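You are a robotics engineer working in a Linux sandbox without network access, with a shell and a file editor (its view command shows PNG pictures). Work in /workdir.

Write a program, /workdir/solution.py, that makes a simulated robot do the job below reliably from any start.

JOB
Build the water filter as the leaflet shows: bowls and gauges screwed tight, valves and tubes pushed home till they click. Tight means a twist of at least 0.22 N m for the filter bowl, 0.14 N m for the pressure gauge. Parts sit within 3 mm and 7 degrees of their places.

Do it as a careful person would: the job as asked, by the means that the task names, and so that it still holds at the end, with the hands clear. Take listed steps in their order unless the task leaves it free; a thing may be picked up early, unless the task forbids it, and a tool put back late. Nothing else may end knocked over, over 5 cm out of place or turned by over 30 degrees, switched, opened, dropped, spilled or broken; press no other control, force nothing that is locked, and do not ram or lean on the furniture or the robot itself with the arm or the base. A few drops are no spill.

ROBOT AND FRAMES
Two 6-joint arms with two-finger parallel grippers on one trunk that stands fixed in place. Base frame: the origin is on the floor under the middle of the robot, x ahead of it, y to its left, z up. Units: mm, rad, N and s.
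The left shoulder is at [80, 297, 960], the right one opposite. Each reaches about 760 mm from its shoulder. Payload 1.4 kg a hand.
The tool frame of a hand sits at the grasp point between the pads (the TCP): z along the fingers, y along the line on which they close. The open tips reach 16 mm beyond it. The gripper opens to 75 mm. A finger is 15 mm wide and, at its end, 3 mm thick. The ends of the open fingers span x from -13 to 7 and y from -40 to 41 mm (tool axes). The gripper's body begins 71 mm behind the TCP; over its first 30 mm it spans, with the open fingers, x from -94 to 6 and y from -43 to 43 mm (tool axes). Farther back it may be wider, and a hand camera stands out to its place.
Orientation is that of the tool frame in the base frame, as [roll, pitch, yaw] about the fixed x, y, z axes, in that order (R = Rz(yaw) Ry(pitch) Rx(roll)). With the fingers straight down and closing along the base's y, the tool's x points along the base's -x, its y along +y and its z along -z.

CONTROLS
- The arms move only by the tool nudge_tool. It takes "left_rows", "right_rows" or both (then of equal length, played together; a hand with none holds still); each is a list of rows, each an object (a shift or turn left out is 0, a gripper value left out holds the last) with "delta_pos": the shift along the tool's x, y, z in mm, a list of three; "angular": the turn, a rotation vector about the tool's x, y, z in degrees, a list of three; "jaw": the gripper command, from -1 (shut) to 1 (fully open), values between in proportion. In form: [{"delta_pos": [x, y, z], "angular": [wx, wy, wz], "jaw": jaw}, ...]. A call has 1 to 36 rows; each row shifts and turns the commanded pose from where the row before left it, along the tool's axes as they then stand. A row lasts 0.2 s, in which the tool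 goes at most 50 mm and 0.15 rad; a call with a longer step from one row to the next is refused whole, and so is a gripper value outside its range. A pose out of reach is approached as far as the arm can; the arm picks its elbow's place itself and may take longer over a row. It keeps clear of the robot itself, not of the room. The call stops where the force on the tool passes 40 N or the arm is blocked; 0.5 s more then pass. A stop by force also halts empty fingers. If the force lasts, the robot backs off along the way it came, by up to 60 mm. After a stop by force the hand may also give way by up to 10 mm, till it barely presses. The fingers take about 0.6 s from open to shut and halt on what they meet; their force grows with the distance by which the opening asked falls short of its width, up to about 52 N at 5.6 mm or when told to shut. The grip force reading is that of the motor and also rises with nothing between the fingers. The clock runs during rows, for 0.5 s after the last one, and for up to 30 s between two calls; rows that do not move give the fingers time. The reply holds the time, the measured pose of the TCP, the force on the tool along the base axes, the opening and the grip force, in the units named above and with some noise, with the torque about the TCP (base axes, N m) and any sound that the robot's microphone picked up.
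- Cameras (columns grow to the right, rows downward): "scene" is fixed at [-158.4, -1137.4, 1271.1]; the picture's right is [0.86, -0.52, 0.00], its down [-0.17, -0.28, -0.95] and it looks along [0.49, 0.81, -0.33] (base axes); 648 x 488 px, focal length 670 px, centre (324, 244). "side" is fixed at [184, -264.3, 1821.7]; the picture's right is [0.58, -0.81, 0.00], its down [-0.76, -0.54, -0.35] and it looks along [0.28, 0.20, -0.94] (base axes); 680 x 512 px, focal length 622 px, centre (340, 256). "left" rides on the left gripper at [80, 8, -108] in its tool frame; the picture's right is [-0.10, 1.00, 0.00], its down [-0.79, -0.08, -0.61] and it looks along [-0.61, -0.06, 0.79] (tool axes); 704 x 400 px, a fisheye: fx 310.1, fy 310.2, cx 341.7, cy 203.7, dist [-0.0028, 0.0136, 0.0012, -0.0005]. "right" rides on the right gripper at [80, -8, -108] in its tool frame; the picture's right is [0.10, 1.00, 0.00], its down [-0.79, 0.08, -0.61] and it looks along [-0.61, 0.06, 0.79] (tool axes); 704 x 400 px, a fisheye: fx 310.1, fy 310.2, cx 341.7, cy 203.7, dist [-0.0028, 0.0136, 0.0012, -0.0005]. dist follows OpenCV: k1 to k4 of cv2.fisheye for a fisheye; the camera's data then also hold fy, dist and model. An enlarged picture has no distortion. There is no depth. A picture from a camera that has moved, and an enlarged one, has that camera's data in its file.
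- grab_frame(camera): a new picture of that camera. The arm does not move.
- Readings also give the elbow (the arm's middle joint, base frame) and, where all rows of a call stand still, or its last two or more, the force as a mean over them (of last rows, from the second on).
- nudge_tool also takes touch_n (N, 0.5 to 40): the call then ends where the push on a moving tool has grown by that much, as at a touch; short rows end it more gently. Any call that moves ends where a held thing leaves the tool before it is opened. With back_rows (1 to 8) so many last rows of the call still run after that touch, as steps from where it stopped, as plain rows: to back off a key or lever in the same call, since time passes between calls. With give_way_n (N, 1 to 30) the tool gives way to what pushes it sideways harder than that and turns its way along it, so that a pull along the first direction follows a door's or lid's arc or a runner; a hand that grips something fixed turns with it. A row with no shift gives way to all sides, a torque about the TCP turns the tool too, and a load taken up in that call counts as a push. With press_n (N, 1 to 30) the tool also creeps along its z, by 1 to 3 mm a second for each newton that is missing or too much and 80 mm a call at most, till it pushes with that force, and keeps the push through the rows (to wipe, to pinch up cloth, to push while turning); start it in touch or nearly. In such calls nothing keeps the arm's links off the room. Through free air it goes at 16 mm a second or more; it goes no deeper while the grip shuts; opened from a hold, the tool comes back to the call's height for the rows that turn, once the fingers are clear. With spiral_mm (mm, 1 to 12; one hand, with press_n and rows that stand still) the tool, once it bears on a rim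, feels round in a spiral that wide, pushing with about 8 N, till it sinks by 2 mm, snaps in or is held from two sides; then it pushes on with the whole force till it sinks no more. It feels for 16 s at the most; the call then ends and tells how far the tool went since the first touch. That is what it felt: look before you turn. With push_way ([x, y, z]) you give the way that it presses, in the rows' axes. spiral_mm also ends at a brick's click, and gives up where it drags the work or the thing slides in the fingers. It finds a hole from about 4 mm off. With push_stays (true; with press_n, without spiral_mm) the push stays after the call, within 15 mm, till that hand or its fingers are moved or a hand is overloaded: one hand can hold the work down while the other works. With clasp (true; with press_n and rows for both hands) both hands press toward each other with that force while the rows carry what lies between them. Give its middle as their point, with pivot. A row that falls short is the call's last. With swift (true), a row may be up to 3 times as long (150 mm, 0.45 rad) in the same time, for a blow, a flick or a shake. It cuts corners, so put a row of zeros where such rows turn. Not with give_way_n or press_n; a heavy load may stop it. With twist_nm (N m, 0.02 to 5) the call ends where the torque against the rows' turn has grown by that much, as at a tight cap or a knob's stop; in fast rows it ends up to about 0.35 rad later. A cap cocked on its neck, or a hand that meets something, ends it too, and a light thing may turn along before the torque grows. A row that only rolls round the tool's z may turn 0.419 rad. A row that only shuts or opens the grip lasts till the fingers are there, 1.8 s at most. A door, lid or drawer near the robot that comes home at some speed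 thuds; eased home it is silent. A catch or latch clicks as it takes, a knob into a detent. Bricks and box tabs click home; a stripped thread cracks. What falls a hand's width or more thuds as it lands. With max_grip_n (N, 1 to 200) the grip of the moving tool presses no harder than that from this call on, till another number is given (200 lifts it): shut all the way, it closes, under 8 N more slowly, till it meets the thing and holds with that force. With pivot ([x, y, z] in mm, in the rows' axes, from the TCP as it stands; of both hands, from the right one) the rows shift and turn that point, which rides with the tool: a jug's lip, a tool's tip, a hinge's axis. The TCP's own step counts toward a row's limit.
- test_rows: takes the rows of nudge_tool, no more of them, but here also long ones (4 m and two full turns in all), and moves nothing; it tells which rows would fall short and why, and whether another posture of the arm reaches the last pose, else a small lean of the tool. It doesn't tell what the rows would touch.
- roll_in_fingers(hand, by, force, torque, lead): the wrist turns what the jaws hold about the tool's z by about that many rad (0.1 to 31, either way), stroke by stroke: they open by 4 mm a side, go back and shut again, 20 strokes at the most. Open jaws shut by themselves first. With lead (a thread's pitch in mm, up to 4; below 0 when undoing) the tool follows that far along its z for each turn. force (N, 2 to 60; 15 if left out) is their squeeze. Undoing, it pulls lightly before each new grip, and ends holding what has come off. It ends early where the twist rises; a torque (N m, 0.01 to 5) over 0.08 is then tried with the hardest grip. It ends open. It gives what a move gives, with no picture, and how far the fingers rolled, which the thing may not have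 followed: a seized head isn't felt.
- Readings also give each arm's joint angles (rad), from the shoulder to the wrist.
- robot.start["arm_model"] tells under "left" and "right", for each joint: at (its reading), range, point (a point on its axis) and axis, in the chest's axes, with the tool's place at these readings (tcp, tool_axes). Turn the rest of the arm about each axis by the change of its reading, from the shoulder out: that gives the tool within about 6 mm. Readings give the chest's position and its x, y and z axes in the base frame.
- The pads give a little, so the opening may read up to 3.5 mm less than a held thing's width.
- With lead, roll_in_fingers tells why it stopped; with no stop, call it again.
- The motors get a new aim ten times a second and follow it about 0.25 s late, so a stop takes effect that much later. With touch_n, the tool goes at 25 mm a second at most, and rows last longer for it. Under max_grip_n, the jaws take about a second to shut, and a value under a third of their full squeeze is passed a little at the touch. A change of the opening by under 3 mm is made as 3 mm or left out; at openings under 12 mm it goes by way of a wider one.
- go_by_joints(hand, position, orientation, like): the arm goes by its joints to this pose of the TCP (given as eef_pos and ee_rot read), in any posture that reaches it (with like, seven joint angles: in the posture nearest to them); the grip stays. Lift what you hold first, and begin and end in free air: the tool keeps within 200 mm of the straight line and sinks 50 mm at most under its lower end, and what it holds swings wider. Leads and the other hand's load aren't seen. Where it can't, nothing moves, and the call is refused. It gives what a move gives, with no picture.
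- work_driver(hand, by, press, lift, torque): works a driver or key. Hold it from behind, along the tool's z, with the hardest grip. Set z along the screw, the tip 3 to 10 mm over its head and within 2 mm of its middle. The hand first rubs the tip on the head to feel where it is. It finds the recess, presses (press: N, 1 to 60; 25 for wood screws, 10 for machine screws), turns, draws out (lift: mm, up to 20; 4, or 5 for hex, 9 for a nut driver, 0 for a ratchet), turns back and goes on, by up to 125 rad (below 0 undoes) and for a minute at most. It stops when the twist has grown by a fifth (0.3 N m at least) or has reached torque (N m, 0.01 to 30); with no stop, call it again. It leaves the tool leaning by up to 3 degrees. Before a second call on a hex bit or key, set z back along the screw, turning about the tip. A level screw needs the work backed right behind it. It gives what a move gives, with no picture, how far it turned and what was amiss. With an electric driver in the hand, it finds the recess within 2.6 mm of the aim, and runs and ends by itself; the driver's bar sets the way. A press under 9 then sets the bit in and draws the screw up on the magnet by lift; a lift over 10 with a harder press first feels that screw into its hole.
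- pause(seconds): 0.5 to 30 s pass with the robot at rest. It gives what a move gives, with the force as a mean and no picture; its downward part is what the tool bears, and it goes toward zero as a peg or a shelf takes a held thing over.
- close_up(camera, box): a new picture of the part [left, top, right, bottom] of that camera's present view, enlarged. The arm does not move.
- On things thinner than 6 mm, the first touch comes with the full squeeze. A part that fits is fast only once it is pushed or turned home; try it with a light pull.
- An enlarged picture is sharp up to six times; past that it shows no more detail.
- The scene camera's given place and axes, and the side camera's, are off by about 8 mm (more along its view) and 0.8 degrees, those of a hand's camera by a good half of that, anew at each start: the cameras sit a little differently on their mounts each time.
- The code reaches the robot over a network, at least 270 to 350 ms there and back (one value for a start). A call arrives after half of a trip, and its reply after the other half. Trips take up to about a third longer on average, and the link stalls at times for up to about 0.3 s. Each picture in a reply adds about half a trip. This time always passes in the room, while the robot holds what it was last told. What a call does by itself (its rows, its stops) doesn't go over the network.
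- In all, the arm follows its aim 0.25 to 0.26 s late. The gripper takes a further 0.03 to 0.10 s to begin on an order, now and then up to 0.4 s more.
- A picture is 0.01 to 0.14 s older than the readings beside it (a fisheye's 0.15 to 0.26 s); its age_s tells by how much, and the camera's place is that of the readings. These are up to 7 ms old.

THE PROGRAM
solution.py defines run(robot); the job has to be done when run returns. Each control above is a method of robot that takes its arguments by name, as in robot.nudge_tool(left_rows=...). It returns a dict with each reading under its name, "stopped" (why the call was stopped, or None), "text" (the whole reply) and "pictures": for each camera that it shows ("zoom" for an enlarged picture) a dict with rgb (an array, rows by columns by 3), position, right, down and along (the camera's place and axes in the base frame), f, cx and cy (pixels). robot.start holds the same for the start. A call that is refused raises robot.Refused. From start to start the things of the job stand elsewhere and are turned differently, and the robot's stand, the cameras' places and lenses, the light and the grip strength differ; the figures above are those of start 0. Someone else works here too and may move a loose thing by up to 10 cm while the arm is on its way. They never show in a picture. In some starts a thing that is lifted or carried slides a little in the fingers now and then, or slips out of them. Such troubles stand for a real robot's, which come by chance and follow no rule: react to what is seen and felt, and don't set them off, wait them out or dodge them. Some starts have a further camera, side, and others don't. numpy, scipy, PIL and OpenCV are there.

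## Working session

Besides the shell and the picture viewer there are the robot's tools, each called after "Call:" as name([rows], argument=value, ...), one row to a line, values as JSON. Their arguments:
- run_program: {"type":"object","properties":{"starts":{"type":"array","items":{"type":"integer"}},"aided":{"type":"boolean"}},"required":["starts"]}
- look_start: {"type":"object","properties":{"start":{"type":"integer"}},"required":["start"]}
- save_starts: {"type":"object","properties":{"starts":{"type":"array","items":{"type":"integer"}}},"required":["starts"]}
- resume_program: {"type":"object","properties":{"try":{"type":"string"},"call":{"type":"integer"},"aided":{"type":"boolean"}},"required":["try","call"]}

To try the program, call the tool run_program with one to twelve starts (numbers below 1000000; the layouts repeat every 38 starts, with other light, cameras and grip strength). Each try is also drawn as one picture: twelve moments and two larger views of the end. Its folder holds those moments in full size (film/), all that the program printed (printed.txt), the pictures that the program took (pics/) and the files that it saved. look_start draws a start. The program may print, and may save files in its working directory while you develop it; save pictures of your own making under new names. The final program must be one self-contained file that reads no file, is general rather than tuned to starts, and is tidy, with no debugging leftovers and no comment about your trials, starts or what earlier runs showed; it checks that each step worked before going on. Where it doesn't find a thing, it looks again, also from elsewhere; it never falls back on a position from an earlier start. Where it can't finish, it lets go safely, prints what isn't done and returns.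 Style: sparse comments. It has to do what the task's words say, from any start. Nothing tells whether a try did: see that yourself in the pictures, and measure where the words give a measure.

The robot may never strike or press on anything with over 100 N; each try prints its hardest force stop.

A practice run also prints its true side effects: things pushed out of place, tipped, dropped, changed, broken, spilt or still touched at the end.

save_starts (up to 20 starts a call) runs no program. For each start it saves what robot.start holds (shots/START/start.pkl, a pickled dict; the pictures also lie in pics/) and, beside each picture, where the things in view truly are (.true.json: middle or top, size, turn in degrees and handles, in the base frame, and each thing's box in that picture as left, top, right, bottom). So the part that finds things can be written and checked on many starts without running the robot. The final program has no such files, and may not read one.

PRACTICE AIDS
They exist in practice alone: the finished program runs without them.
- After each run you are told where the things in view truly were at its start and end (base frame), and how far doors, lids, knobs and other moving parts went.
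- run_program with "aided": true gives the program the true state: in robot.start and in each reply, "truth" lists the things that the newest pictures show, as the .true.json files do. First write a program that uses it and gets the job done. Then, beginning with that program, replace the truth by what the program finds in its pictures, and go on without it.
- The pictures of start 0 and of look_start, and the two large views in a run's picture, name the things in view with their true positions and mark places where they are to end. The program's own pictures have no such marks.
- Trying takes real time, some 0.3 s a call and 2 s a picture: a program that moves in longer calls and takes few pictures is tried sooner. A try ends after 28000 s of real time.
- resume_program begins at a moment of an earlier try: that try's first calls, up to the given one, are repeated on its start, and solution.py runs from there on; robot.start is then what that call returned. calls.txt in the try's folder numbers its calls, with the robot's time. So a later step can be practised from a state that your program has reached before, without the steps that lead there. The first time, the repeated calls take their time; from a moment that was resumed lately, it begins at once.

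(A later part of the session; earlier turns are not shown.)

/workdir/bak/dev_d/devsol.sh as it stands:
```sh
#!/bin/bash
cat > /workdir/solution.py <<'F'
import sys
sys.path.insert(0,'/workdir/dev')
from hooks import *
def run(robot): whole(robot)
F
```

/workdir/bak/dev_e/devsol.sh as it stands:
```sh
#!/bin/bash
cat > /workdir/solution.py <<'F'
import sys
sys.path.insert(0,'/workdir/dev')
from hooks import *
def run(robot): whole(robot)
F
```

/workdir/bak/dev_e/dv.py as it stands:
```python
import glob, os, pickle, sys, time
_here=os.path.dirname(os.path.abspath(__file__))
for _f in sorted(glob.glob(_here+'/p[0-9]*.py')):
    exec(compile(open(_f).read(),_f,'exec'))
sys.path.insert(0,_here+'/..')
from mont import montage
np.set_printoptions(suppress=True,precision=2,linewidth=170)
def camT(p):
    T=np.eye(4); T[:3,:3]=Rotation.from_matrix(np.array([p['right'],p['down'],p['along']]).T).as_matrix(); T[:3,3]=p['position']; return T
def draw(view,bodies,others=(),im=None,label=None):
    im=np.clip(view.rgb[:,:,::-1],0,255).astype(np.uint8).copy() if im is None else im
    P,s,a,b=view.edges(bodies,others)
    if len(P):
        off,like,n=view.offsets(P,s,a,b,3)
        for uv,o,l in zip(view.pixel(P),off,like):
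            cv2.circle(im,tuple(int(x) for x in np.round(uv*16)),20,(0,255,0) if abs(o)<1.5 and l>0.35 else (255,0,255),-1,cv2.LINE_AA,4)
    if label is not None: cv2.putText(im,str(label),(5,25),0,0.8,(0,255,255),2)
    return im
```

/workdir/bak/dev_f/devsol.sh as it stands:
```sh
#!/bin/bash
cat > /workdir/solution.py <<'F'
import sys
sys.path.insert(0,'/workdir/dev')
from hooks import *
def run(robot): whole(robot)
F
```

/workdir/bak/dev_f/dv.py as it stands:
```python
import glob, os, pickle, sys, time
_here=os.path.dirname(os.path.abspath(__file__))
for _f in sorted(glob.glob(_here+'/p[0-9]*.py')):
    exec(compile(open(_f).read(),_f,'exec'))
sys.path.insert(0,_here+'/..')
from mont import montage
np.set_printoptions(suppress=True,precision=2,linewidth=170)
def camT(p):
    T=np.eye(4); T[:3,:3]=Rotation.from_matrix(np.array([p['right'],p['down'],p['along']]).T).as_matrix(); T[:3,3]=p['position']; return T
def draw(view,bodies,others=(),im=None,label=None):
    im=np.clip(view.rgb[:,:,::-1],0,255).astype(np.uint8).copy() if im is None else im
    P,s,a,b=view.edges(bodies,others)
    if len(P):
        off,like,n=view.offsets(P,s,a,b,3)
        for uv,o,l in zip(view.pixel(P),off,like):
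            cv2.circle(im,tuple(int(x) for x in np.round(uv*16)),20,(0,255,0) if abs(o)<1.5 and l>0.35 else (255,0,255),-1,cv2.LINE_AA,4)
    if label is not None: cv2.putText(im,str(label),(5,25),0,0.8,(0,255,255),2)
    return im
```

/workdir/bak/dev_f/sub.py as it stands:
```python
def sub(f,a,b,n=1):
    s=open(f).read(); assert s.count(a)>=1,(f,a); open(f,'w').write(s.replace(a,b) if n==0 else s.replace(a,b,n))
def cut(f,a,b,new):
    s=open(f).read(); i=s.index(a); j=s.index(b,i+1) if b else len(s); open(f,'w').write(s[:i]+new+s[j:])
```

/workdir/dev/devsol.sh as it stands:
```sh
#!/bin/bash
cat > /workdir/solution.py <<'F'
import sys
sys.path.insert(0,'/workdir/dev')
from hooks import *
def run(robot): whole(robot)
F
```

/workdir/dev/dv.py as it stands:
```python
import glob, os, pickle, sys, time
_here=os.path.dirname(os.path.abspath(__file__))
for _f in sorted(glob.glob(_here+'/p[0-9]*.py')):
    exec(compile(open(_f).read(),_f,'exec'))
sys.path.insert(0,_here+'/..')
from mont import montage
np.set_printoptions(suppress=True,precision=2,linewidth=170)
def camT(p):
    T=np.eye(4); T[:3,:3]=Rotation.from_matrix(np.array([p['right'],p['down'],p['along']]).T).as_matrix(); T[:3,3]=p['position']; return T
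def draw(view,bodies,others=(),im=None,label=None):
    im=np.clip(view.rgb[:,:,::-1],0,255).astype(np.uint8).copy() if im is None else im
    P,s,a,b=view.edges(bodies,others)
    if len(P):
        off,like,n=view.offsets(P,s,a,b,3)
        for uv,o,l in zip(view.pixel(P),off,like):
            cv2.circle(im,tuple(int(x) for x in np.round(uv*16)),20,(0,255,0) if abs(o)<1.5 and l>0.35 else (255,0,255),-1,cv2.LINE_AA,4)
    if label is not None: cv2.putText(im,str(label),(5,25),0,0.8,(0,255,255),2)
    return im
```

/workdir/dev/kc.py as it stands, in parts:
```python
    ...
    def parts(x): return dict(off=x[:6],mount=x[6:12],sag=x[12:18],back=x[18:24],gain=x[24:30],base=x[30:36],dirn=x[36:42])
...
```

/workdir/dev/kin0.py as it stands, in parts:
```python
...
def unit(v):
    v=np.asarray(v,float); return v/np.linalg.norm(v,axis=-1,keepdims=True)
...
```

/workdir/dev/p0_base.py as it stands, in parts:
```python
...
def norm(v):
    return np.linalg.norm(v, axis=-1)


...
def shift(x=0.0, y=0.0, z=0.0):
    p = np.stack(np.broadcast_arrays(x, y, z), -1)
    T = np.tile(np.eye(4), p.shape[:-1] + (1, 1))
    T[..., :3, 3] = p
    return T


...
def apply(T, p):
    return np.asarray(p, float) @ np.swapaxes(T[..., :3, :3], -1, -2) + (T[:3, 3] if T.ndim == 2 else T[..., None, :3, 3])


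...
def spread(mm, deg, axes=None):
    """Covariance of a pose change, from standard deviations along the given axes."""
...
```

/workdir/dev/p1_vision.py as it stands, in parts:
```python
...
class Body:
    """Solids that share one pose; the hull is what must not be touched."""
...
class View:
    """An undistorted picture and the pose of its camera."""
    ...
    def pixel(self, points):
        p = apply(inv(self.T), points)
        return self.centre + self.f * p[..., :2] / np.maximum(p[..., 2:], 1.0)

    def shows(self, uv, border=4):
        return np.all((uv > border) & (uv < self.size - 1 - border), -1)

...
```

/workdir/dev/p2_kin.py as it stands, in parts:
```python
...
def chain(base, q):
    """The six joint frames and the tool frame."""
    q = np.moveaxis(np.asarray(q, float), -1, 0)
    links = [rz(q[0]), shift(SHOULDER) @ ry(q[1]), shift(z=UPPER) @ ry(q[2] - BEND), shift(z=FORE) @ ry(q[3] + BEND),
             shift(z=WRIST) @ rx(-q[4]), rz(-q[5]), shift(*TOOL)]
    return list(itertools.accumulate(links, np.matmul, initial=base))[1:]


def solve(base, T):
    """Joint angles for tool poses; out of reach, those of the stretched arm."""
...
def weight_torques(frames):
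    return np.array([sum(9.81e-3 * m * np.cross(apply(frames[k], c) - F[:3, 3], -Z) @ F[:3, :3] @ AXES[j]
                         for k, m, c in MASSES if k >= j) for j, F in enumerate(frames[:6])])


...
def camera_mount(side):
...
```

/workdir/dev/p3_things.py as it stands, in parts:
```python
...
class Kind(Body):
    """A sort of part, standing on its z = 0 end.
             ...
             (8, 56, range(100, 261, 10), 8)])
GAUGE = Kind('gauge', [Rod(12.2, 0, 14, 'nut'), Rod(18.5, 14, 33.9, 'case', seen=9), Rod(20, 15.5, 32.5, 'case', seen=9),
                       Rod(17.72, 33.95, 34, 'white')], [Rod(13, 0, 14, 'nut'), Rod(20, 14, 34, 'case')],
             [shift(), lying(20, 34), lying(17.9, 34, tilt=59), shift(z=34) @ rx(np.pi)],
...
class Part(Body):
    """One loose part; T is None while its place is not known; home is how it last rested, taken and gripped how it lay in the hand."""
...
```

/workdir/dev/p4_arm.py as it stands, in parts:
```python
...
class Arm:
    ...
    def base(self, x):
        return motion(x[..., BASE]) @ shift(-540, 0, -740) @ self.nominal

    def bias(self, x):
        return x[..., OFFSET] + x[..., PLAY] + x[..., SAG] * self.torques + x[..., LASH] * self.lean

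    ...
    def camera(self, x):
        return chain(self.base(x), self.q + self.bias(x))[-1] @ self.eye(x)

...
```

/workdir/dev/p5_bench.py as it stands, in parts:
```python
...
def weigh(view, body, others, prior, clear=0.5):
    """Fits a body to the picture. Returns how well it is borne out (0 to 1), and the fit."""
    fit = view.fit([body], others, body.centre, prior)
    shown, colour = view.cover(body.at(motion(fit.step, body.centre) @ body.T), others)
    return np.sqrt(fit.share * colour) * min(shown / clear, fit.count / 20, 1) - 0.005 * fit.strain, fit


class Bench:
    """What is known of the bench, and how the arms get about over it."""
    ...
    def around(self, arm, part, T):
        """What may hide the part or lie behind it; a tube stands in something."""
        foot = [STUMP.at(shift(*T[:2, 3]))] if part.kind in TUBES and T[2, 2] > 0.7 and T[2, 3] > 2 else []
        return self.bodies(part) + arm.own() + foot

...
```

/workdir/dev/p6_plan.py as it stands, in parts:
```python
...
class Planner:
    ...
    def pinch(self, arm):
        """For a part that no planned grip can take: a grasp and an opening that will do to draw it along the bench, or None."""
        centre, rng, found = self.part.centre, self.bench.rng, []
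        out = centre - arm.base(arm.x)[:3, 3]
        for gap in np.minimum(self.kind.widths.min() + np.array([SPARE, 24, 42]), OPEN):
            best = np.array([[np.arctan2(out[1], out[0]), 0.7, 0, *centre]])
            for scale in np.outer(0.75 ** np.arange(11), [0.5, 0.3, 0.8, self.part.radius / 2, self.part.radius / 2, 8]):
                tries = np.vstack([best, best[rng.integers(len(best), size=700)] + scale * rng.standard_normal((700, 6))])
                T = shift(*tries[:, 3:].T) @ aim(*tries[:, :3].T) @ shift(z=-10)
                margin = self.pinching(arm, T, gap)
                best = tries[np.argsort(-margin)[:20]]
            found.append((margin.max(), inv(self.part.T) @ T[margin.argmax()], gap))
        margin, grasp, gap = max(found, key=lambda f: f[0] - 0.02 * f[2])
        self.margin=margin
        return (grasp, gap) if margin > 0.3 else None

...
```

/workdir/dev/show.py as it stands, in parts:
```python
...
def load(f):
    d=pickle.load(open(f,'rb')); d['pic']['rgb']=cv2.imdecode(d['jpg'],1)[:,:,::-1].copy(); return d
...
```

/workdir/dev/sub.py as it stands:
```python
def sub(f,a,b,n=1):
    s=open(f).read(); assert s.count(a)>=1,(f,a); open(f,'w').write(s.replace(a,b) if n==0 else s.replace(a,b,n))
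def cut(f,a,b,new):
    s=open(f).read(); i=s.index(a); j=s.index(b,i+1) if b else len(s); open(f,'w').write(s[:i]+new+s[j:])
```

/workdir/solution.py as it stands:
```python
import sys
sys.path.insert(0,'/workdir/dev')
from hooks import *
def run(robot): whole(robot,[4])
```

```bash
cd /workdir/dev; cp -r /workdir/dev /workdir/bak/dev_h; cat > seetest.py <<'F'
import sys,re; sys.path.insert(0,'/workdir/dev')
from dv import *
import dv
from show import load, files
KINDS=[GASKET,BOWL,GAUGE,*CARTRIDGES,*VALVES,*TUBES]
def mkarm(d):
    a=Arm.__new__(Arm); a.name=d['hand']; a.side=1 if a.name=='left' else -1
    a.nominal,a.mount=shift(60,300*a.side,960),camera_mount(a.side); a.load=None; a.gap=d['gap']
    a.x,a.P,a.q=d['x'].copy(),d['P'].copy(),d['q']; a.torques=weight_torques(chain(a.nominal,a.q))
    # lean from the recorded tool pose
    a.lean=np.zeros(6); off=solve(a.base(a.x),d['tool'])-a.q-a.bias(a.x); a.lean=np.clip(off/np.where(abs(a.x[LASH])>1e-9,a.x[LASH],1),-1,1)
    return a
def mkbench(d,a):
    b=Bench.__new__(Bench); b.arms=[a,a]; b.furniture=[MANIFOLD,LEAFLET.at(shift(85))]; b.parts=[]
    for n,T,f in d['parts']:
        p=Part(next(k for k in KINDS if k.name==n)); p.T,p.fitted=T,f; b.parts.append(p)
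    return b
def cases(pat,name):
    for run in sorted(glob.glob('/workdir/runs/'+pat)):
        if not os.path.exists(run+'/log.txt'): continue
        for n in sorted({int(l[1:5]) for l in open(run+'/log.txt') if f'see {name} True' in l}):
            f=f'{run}/rec/{n:04d}.pkl'
            if os.path.exists(f):
                d=load(f)
                if d['truth'] is not None: yield run.split('/')[-1],n,d
if __name__=='__main__':
    rng=np.random.default_rng(0); E=[]
    for run,n,d in cases(sys.argv[1],'gauge'):
        a=mkarm(d); b=mkbench(d,a); v=View(d['pic'],a.camera(a.x),d['balance'])
        ts=[t for t in d['truth'] if 'gauge' in t['name'] and t['tilt']<1 and t['centre'][2]<760]
        if not ts: continue
        t=min(ts,key=lambda t:norm(v.pixel(np.array(t['centre'])-d['M'])-v.size/2)); c=np.array(t['centre'])-d['M']
        if not v.shows(v.pixel(c),60): continue
        b.parts=[p for p in b.parts if not(p.kind is GAUGE and p.T is not None and norm(p.centre-c)<30)]
        p=Part(GAUGE); b.parts.append(p); p.T=shift(*(c[:2]+rng.normal(0,1.5,2))); x0,P0=a.x.copy(),a.P.copy(); out=[]
        for p.doubt in (4.0,1.5,1.0):
            a.x,a.P=x0.copy(),P0.copy(); v.T=a.camera(a.x); ok=b.see(a,v,p,[p.T],0.36); out.append(ok)
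        w,fit=weigh(v,p,b.around(a,p,p.T),spread(1,.5))
        e=apply(p.T,[0,0,17])-c; rel=(inv(a.T)@p.T)[:3,3]; a.x=x0; e2=apply(a.T,rel)+[0,0,17]-c
        el=np.arcsin(unit(v.T[:3,3]-c)[2])/DEG
        E.append([*e2,w,all(out),v.f/norm(v.T[:3,3]-c)])
        if abs(e2[2])>2.5 or not all(out) or norm(e2[:2])>5: print(run,n,out,e.round(1),e2.round(1),'w %.2f'%w,'px/mm %.1f el %.0f'%(E[-1][-1],el))
    E=np.array(E)
    for m in (E[:,5]<4,E[:,5]>=4): print(m.sum(),'mean',E[m,:5].mean(0),'sd',E[m,:4].std(0),'w10',np.quantile(E[m,3],.1).round(2))
F
OMP_NUM_THREADS=1 python3 seetest.py '0[56][0-9]_*' | tail -40
```

```text
059_start117 48 [True, True, True] [ 0.1 -3.3  1.7] [-0.2 -3.8  5.7] w 0.72 px/mm 5.1 el 75
059_start117 150 [True, True, True] [-2.3 -2.3  3.9] [-2.2 -1.3  6.6] w 0.74 px/mm 1.9 el 83
059_start117 176 [True, True, True] [-3.3 -2.4 -1.1] [-4.5 -2.5 -1.7] w 0.93 px/mm 1.7 el 54
059_start117 830 [True, True, True] [-1.3 -1.2  5.3] [-0.6 -1.4  5.9] w 0.73 px/mm 7.4 el 87
059_start117 831 [True, True, True] [-1.2 -1.2  5.2] [-0.7 -1.3  5.5] w 0.73 px/mm 7.5 el 87
059_start117 833 [True, True, True] [-1.6 -1.   4.6] [-1.1 -1.   4.9] w 0.72 px/mm 7.3 el 86
059_start119 41 [True, True, True] [-2.  -0.6 -2.1] [-2.8 -1.1 -2.9] w 0.83 px/mm 3.1 el 36
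059_start119 48 [True, True, True] [-3.2  1.1 -1. ] [-5.8  0.9 -3.2] w 0.93 px/mm 1.5 el 59
059_start121 49 [True, True, True] [-0.9  2.2 -2.3] [-4.1  2.4 -7. ] w 0.90 px/mm 5.5 el 57
059_start121 82 [True, True, True] [-0.2  3.1  5.7] [-2.1  3.6 12.8] w 0.76 px/mm 4.1 el 73
059_start122 48 [True, True, True] [ 0.8  0.8 -1.6] [-0.3  0.5 -2.9] w 0.94 px/mm 4.2 el 51
059_start122 987 [True, True, True] [0.3 4.3 5.6] [0.9 5.6 8.2] w 0.71 px/mm 7.5 el 63
062_start157 41 [True, True, True] [-0.4 -1.4 -2.3] [-1.3 -1.9 -3.1] w 0.88 px/mm 3.1 el 35
062_start157 46 [True, True, True] [-3.  -2.2 -1.5] [-4.7 -2.2 -2.6] w 0.90 px/mm 4.0 el 45
063_start13 49 [True, True, True] [ 0.5 -2.7 -1.6] [-1.9 -2.4 -3.4] w 0.88 px/mm 4.2 el 48
063_start13 161 [True, True, True] [-0.5  7.   1.2] [0.9 7.3 3.1] w 0.75 px/mm 1.4 el 55
063_start14 740 [True, True, True] [ 1.2 -0.4 -1.7] [ 0.2 -0.5 -2.7] w 0.93 px/mm 4.5 el 48
063_start15 46 [True, True, True] [-2.8 -3.1  2.4] [-2.5 -3.7  5.6] w 0.77 px/mm 5.2 el 69
063_start15 915 [True, True, True] [-0.7  1.2  1.4] [-0.8  1.9  2.6] w 0.82 px/mm 7.3 el 11
063_start16 935 [True, True, True] [-1.   2.2  4. ] [-0.6  2.2  5. ] w 0.74 px/mm 7.4 el 75
063_start18 41 [True, True, True] [-0.4  1.6 -2.3] [-0.8  1.5 -2.6] w 0.90 px/mm 4.4 el 54
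063_start19 646 [True, True, True] [ 5.1  1.4 -2.1] [ 5.   2.1 -2.5] w 0.57 px/mm 7.5 el 27
063_start19 909 [True, True, True] [-1.6  1.9  7.9] [-0.5  1.5 10.8] w 0.80 px/mm 7.5 el 86
063_start19 911 [True, True, True] [-1.6  2.1  7.4] [-0.7  1.8  9.7] w 0.80 px/mm 7.4 el 85
063_start19 913 [True, True, True] [-2.   2.5  7.6] [-1.7  2.1  8.5] w 0.80 px/mm 7.2 el 85
063_start20 64 [True, True, True] [-1.6 -2.5  1.8] [-1.8 -1.9  2.7] w 0.80 px/mm 1.9 el 63
063_start20 652 [True, True, True] [-2.1 -0.3  5.6] [-2.  -0.6  6.3] w 0.70 px/mm 9.1 el 86
063_start20 653 [True, True, True] [-1.8  0.7  8. ] [-1.6  0.3 10.4] w 0.82 px/mm 9.3 el 85
063_start20 655 [True, True, True] [-2.5  1.   7.7] [-2.2  0.8  8.7] w 0.82 px/mm 8.9 el 85
063_start20 666 [True, True, True] [-0.  -0.3  3.9] [ 0.6 -1.4  4.8] w 0.68 px/mm 5.2 el 79
063_start20 672 [True, True, True] [-0.5  0.5  3.9] [0.4 0.5 4.4] w 0.73 px/mm 7.7 el 82
063_start20 674 [True, True, True] [-1.6  0.3  3.2] [-1.1  0.3  3.4] w 0.71 px/mm 7.5 el 83
063_start20 702 [True, True, True] [0.2 4.2 3.7] [0.3 5.1 4.7] w 0.86 px/mm 8.2 el 33
063_start20 875 [True, True, True] [-4.5  1.1  6.7] [-3.1  2.   9.5] w 0.80 px/mm 7.6 el 86
063_start20 877 [True, True, True] [-4.3  0.8  3.8] [-4.2  1.   3. ] w 0.75 px/mm 7.4 el 86
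063_start20 879 [True, True, True] [-5.1  0.7  0.6] [-5.   0.8  0.6] w 0.75 px/mm 7.3 el 85
064_start16 78 [True, True, True] [-0.7  0.5  2.5] [-0.7 -0.2  4.3] w 0.66 px/mm 1.9 el 74
064_start16 99 [True, True, True] [-3.6 -0.6  1.8] [-2.7 -0.8  2.8] w 0.77 px/mm 1.6 el 76
227 mean [-0.65  0.3   0.02  0.84  1.  ] sd [1.53 1.36 1.41 0.08] w10 0.72
219 mean [-0.42  0.21  0.32  0.82  1.  ] sd [1.28 1.45 2.83 0.09] w10 0.71
```

```bash
cd /workdir/dev; python3 - <<'F'
from sub import *
sub('p3_things.py',"""GAUGE = Kind('gauge', [Rod(12.2, 0, 14, 'nut'), Rod(18.5, 14, 33.9, 'case', seen=9), Rod(20, 15.5, 32.5, 'case', seen=9),
                       Rod(17.72, 33.95, 34, 'white')], [Rod(13, 0, 14, 'nut'), Rod(20, 14, 34, 'case')],""",
"""GAUGE = Kind('gauge', [Rod(12.2, 0, 14, 'nut'), Rod(19.1, 14.4, 33.5, 'case', seen=9), Rod(20, 15.5, 32.5, 'case', seen=9),
                       Rod(19.1, 33.55, 33.6, 'steel', seen=9), Rod(17.65, 33.95, 34, 'white', seen=9)],
             [Rod(13, 0, 14, 'nut'), Rod(20, 14, 34, 'case')],""")
F
OMP_NUM_THREADS=1 python3 seetest.py '0[56][0-9]_*' | tail -40
```

```text
055_start78 46 [True, True, True] [-3.4 -0.8 -0.8] [-3.5 -0.7 -2.5] w 0.84 px/mm 4.3 el 49
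055_start78 588 [True, True, True] [-1.3 -0.2 -3.3] [-1.7 -0.2 -3.7] w 0.94 px/mm 7.1 el 84
055_start79 165 [True, True, True] [-4.4 -2.3 -0.9] [-5.  -2.2 -1.3] w 0.81 px/mm 1.7 el 54
055_start81 44 [True, True, True] [-3.4 -4.1 -0.9] [-3.3 -3.9 -1.1] w 0.71 px/mm 3.4 el 36
055_start81 50 [True, True, True] [-3.8 -1.2 -0.6] [-6.5 -0.3 -2.4] w 0.76 px/mm 1.9 el 57
055_start83 51 [True, True, True] [-0.6 -1.5 -0.9] [-1.5  0.7 -2.9] w 0.92 px/mm 5.3 el 57
055_start83 84 [True, True, True] [-0.   0.3  1.6] [-1.7 -1.8  3.1] w 0.71 px/mm 4.3 el 73
056_start119 41 [True, True, True] [-4.  -4.6 -0.3] [-3.9 -4.2 -0.3] w 0.74 px/mm 3.1 el 36
056_start119 48 [True, True, True] [-3.9  0.4 -0.6] [-7.   1.1 -2.4] w 0.77 px/mm 1.6 el 59
056_start121 49 [True, True, True] [-2.2 -1.1 -1.6] [-3.1  0.4 -4.1] w 0.89 px/mm 5.5 el 57
056_start121 82 [True, True, True] [-1.4 -1.   1.5] [-3.4 -3.1  2.8] w 0.75 px/mm 4.0 el 73
056_start124 49 [True, True, True] [-5.7  0.1  0.5] [-5.9  1.5  1. ] w 0.83 px/mm 2.9 el 61
059_start114 166 [True, True, True] [-2.4  3.2 -0.7] [-4.1  3.4 -2. ] w 0.90 px/mm 1.0 el 52
059_start117 176 [True, True, True] [-4.4 -3.5 -1. ] [-5.1 -3.4 -1.5] w 0.81 px/mm 1.7 el 54
059_start117 654 [True, True, True] [ 0.4 -2.7 -1.9] [-0.1 -2.6 -2.6] w 0.79 px/mm 7.5 el 30
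059_start117 655 [True, True, True] [-0.  -2.6 -2.5] [-0.3 -2.6 -2.8] w 0.79 px/mm 7.6 el 30
059_start119 41 [True, True, True] [-4.1 -3.8 -0.7] [-4.  -3.5 -0.9] w 0.75 px/mm 3.1 el 36
059_start119 48 [True, True, True] [-5.7  0.8 -0.5] [-7.8  0.9 -1.8] w 0.80 px/mm 1.5 el 59
059_start121 49 [True, True, True] [-2.1  0.4 -1.9] [-3.9  2.8 -5.4] w 0.90 px/mm 5.5 el 57
059_start121 82 [True, True, True] [-1.1  1.4  2.2] [-2.8 -1.   2.8] w 0.71 px/mm 4.0 el 73
059_start122 983 [True, True, True] [ 1.3  1.7 -1.8] [ 0.8  1.7 -2.5] w 0.87 px/mm 2.1 el 69
059_start123 205 [True, True, True] [-1.5 -0.5 -1.6] [-2.7 -0.5 -2.8] w 0.94 px/mm 2.0 el 75
062_start157 46 [True, True, True] [-5.5 -2.3 -0.7] [-5.2 -2.  -1.1] w 0.79 px/mm 4.0 el 45
063_start15 915 [True, True, True] [-0.7  1.3  1.4] [-0.7  2.   2.6] w 0.74 px/mm 7.3 el 11
063_start16 43 [True, True, True] [-0.2 -1.  -2.3] [-0.7 -1.2 -2.9] w 0.90 px/mm 3.6 el 39
063_start19 913 [True, True, True] [-1.4  1.3 -3.2] [-1.5  1.5 -3.7] w 0.93 px/mm 7.1 el 85
063_start20 655 [True, True, True] [-1.7  0.6 -3.4] [-1.7  0.8 -3.6] w 0.98 px/mm 8.8 el 85
063_start20 674 [True, True, True] [-0.4  1.1 -2.5] [-0.5  1.2 -2.7] w 0.97 px/mm 7.5 el 83
063_start20 702 [True, True, True] [0.3 4.3 3.6] [0.5 5.2 4.6] w 0.83 px/mm 8.2 el 33
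063_start20 877 [True, True, True] [-3.   1.3 -3.2] [-3.4  1.2 -3.6] w 0.98 px/mm 7.4 el 86
063_start20 879 [True, True, True] [-4.   1.2 -5. ] [-4.4  1.1 -5.4] w 0.98 px/mm 7.3 el 85
228 mean [-0.91  0.01 -0.77  0.84  1.  ] sd [1.71 1.34 0.78 0.06] w10 0.76
218 mean [-0.37  0.21 -0.42  0.85  1.  ] sd [1.23 1.34 1.34 0.07] w10 0.77
```

```bash
cd /workdir/dev; cat > gt2.py <<'F'
from seetest import *
def model(d,b,z):
    return [Rod(12.2, 0, 14, 'nut'), Rod(b, 48-z+.1, z-.1, 'case', seen=9), Rod(20, 15.5, 32.5, 'case', seen=9), Rod(b, z-.05, z, 'steel', seen=9), Rod(d, 33.95, 34, 'white', seen=9)]
old=[Rod(12.2, 0, 14, 'nut'), Rod(18.5, 14, 33.9, 'case', seen=9), Rod(20, 15.5, 32.5, 'case', seen=9),Rod(17.72, 33.95, 34, 'white')]
MS={'old':old,'17.65 19.1 33.6':model(17.65,19.1,33.6),'17.65 19.0 33.9':model(17.65,19.0,33.9),'17.5 18.9 33.9':model(17.5,18.9,33.9),'17.6 18.9 33.6':model(17.6,18.9,33.6)}
R={k:[] for k in MS}; last=None
for run,n,d in cases('0[56][0-9]_*','gauge'):
    a=mkarm(d); b=mkbench(d,a); v=View(d['pic'],a.camera(a.x),d['balance'])
    ts=[t for t in d['truth'] if 'gauge' in t['name'] and t['tilt']<1 and t['centre'][2]<760]
    if not ts: continue
    t=min(ts,key=lambda t:norm(v.pixel(np.array(t['centre'])-d['M'])-v.size/2)); c=np.array(t['centre'])-d['M']
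    s=v.f/norm(v.T[:3,3]-c)
    if not v.shows(v.pixel(c),60) or s<6: continue
    first=not(last and last[0]==run and n-last[1]<6); last=run,n
    if not first: continue
    el=np.arcsin(unit(v.T[:3,3]-c)[2])/DEG
    for k,m in MS.items():
        body=Body(m,shift(*c[:2]),GAUGE.hull); fit=v.fit([body],a.own(),body.centre,spread(3,0.7))
        R[k].append([el,fit.step[:3]@unit(v.T[:3,3]-c),fit.step[2],fit.share])
for k,r in R.items():
    r=np.array(r); print(k)
    for lo,hi in((0,40),(40,70),(70,90)):
        m=(r[:,0]>=lo)&(r[:,0]<hi); print('  ',lo,m.sum(),'median',np.median(r[m,1:],0),'sd',r[m,1:].std(0))
F
OMP_NUM_THREADS=1 python3 gt2.py
```

```text
old
   0 64 median [-0.27  0.06  0.83] sd [0.91 1.15 0.08]
   40 4 median [0.47 0.27 0.64] sd [1.93 1.65 0.19]
   70 7 median [10.04  9.96  0.6 ] sd [3.07 3.06 0.08]
17.65 19.1 33.6
   0 64 median [-0.16  0.1   0.8 ] sd [0.83 1.12 0.06]
   40 4 median [-0.09 -0.71  0.82] sd [0.65 1.15 0.09]
   70 7 median [-0.55 -0.61  0.97] sd [0.93 0.91 0.04]
17.65 19.0 33.9
   0 64 median [-0.36  0.01  0.77] sd [1.   1.08 0.06]
   40 4 median [0.82 0.14 0.8 ] sd [1.84 2.08 0.12]
   70 7 median [ 0.11 -0.11  0.97] sd [0.93 0.92 0.04]
17.5 18.9 33.9
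   0 64 median [-0.03  0.1   0.76] sd [0.98 1.1  0.06]
   40 4 median [ 0.64 -0.04  0.83] sd [1.39 1.73 0.12]
   70 7 median [0.77 0.59 0.97] sd [0.97 0.95 0.04]
17.6 18.9 33.6
   0 64 median [-0.16  0.12  0.8 ] sd [0.86 1.14 0.06]
   40 4 median [0.71 0.02 0.81] sd [1.96 2.21 0.11]
   70 7 median [0.82 0.6  0.97] sd [0.99 0.97 0.04]
```

```bash
cd /workdir/dev; python3 - <<'F'
from sub import *
sub('p6_plan.py',"        self.margin=margin\n","")
F
cat pl6.py; ls ../shots | tr '\n' ' '; time OMP_NUM_THREADS=1 python3 pl6.py 12.5 | tail -30
```

```text
from pl1 import *
import multiprocessing,hooks
def plan_all(b,tag,verbose=False):
    out=[]
    for seat in sum(steps(),[]):
        ps=sorted((p for p in b.parts if p.kind is seat.kind and not p.fitted),key=lambda p:norm(p.centre-seat.T[:3,3]))
        if not ps: p=Part(seat.kind); p.T=seat.T; p.fitted=True; b.parts.append(p); continue
        for p in ps:
            t=time.time(); T0=p.T; line=f'{tag} {seat.kind.name[:12]:12s} {p.centre[:2].round()} yaw {np.arctan2(p.T[1,2],p.T[0,2])/DEG:.0f}'; c=None; n=0
            try:
                for n in range(1,5):
                    m=Planner(b,p).plan(seat); c=c or m.cost
                    line+=f' | c{m.cost:.0f} {m.arm.name[0]} h{p.kind.levels[m.grip]:.0f} t{p.kind.tilts[m.grip]/DEG:.0f} {m.heading/DEG:.0f} '+('' if m.last else f'{m.goal[:2,3].round()}{"L" if abs(m.goal[2,2])<.5 else ""}')
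                    if m.last: break
                    p.T=m.goal
                if p.kind in (BOWL,GAUGE):
                    p.T=shift(z=seat.free)@seat.T; a,g,s=Planner(b,p).wrench(p.T); line+=f' W {a.name[0]} t{np.arccos(-g[2,2])/DEG:.0f} x{s/DEG:.0f}'
                break
            except Trouble as e: line+=' FAIL'; c=99; p.T=T0
        out.append((c,n,seat.kind.name,line+f' {time.time()-t:.1f}s')); p.T=seat.T; p.fitted=True
    return out
def real(n): return plan_all(layout(n),f'L{n}')
if __name__=='__main__':
    hooks.S.out=open('/dev/null','w')
    res=sum(multiprocessing.Pool(2).map(real,range(12)),[])
    for c,n,k,l in res:
        if c>float(sys.argv[1]) or len(sys.argv)>2 and sys.argv[2] in k: print(l)
    print('moves',sum(r[1] for r in res)/12)
0 1 10 11 2 3 4 5 6 7 8 9 L9 outlet valve [-85. -77.] yaw 97 | c14 l h42 t-45 300 [-220.   70.] | c3 r h42 t20 330  5.8s
L11 outlet valve [ -19. -267.] yaw -76 | c13 r h42 t-55 300 [-180. -430.] | c3 r h42 t25 45  14.9s
moves 19.333333333333332
real	2m19.620s
user	3m37.434s
sys	0m2.450s
```

```bash
cd /workdir; bash dev/devsol.sh; cat solution.py
```

```text
import sys
sys.path.insert(0,'/workdir/dev')
from hooks import *
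def run(robot): whole(robot)
```

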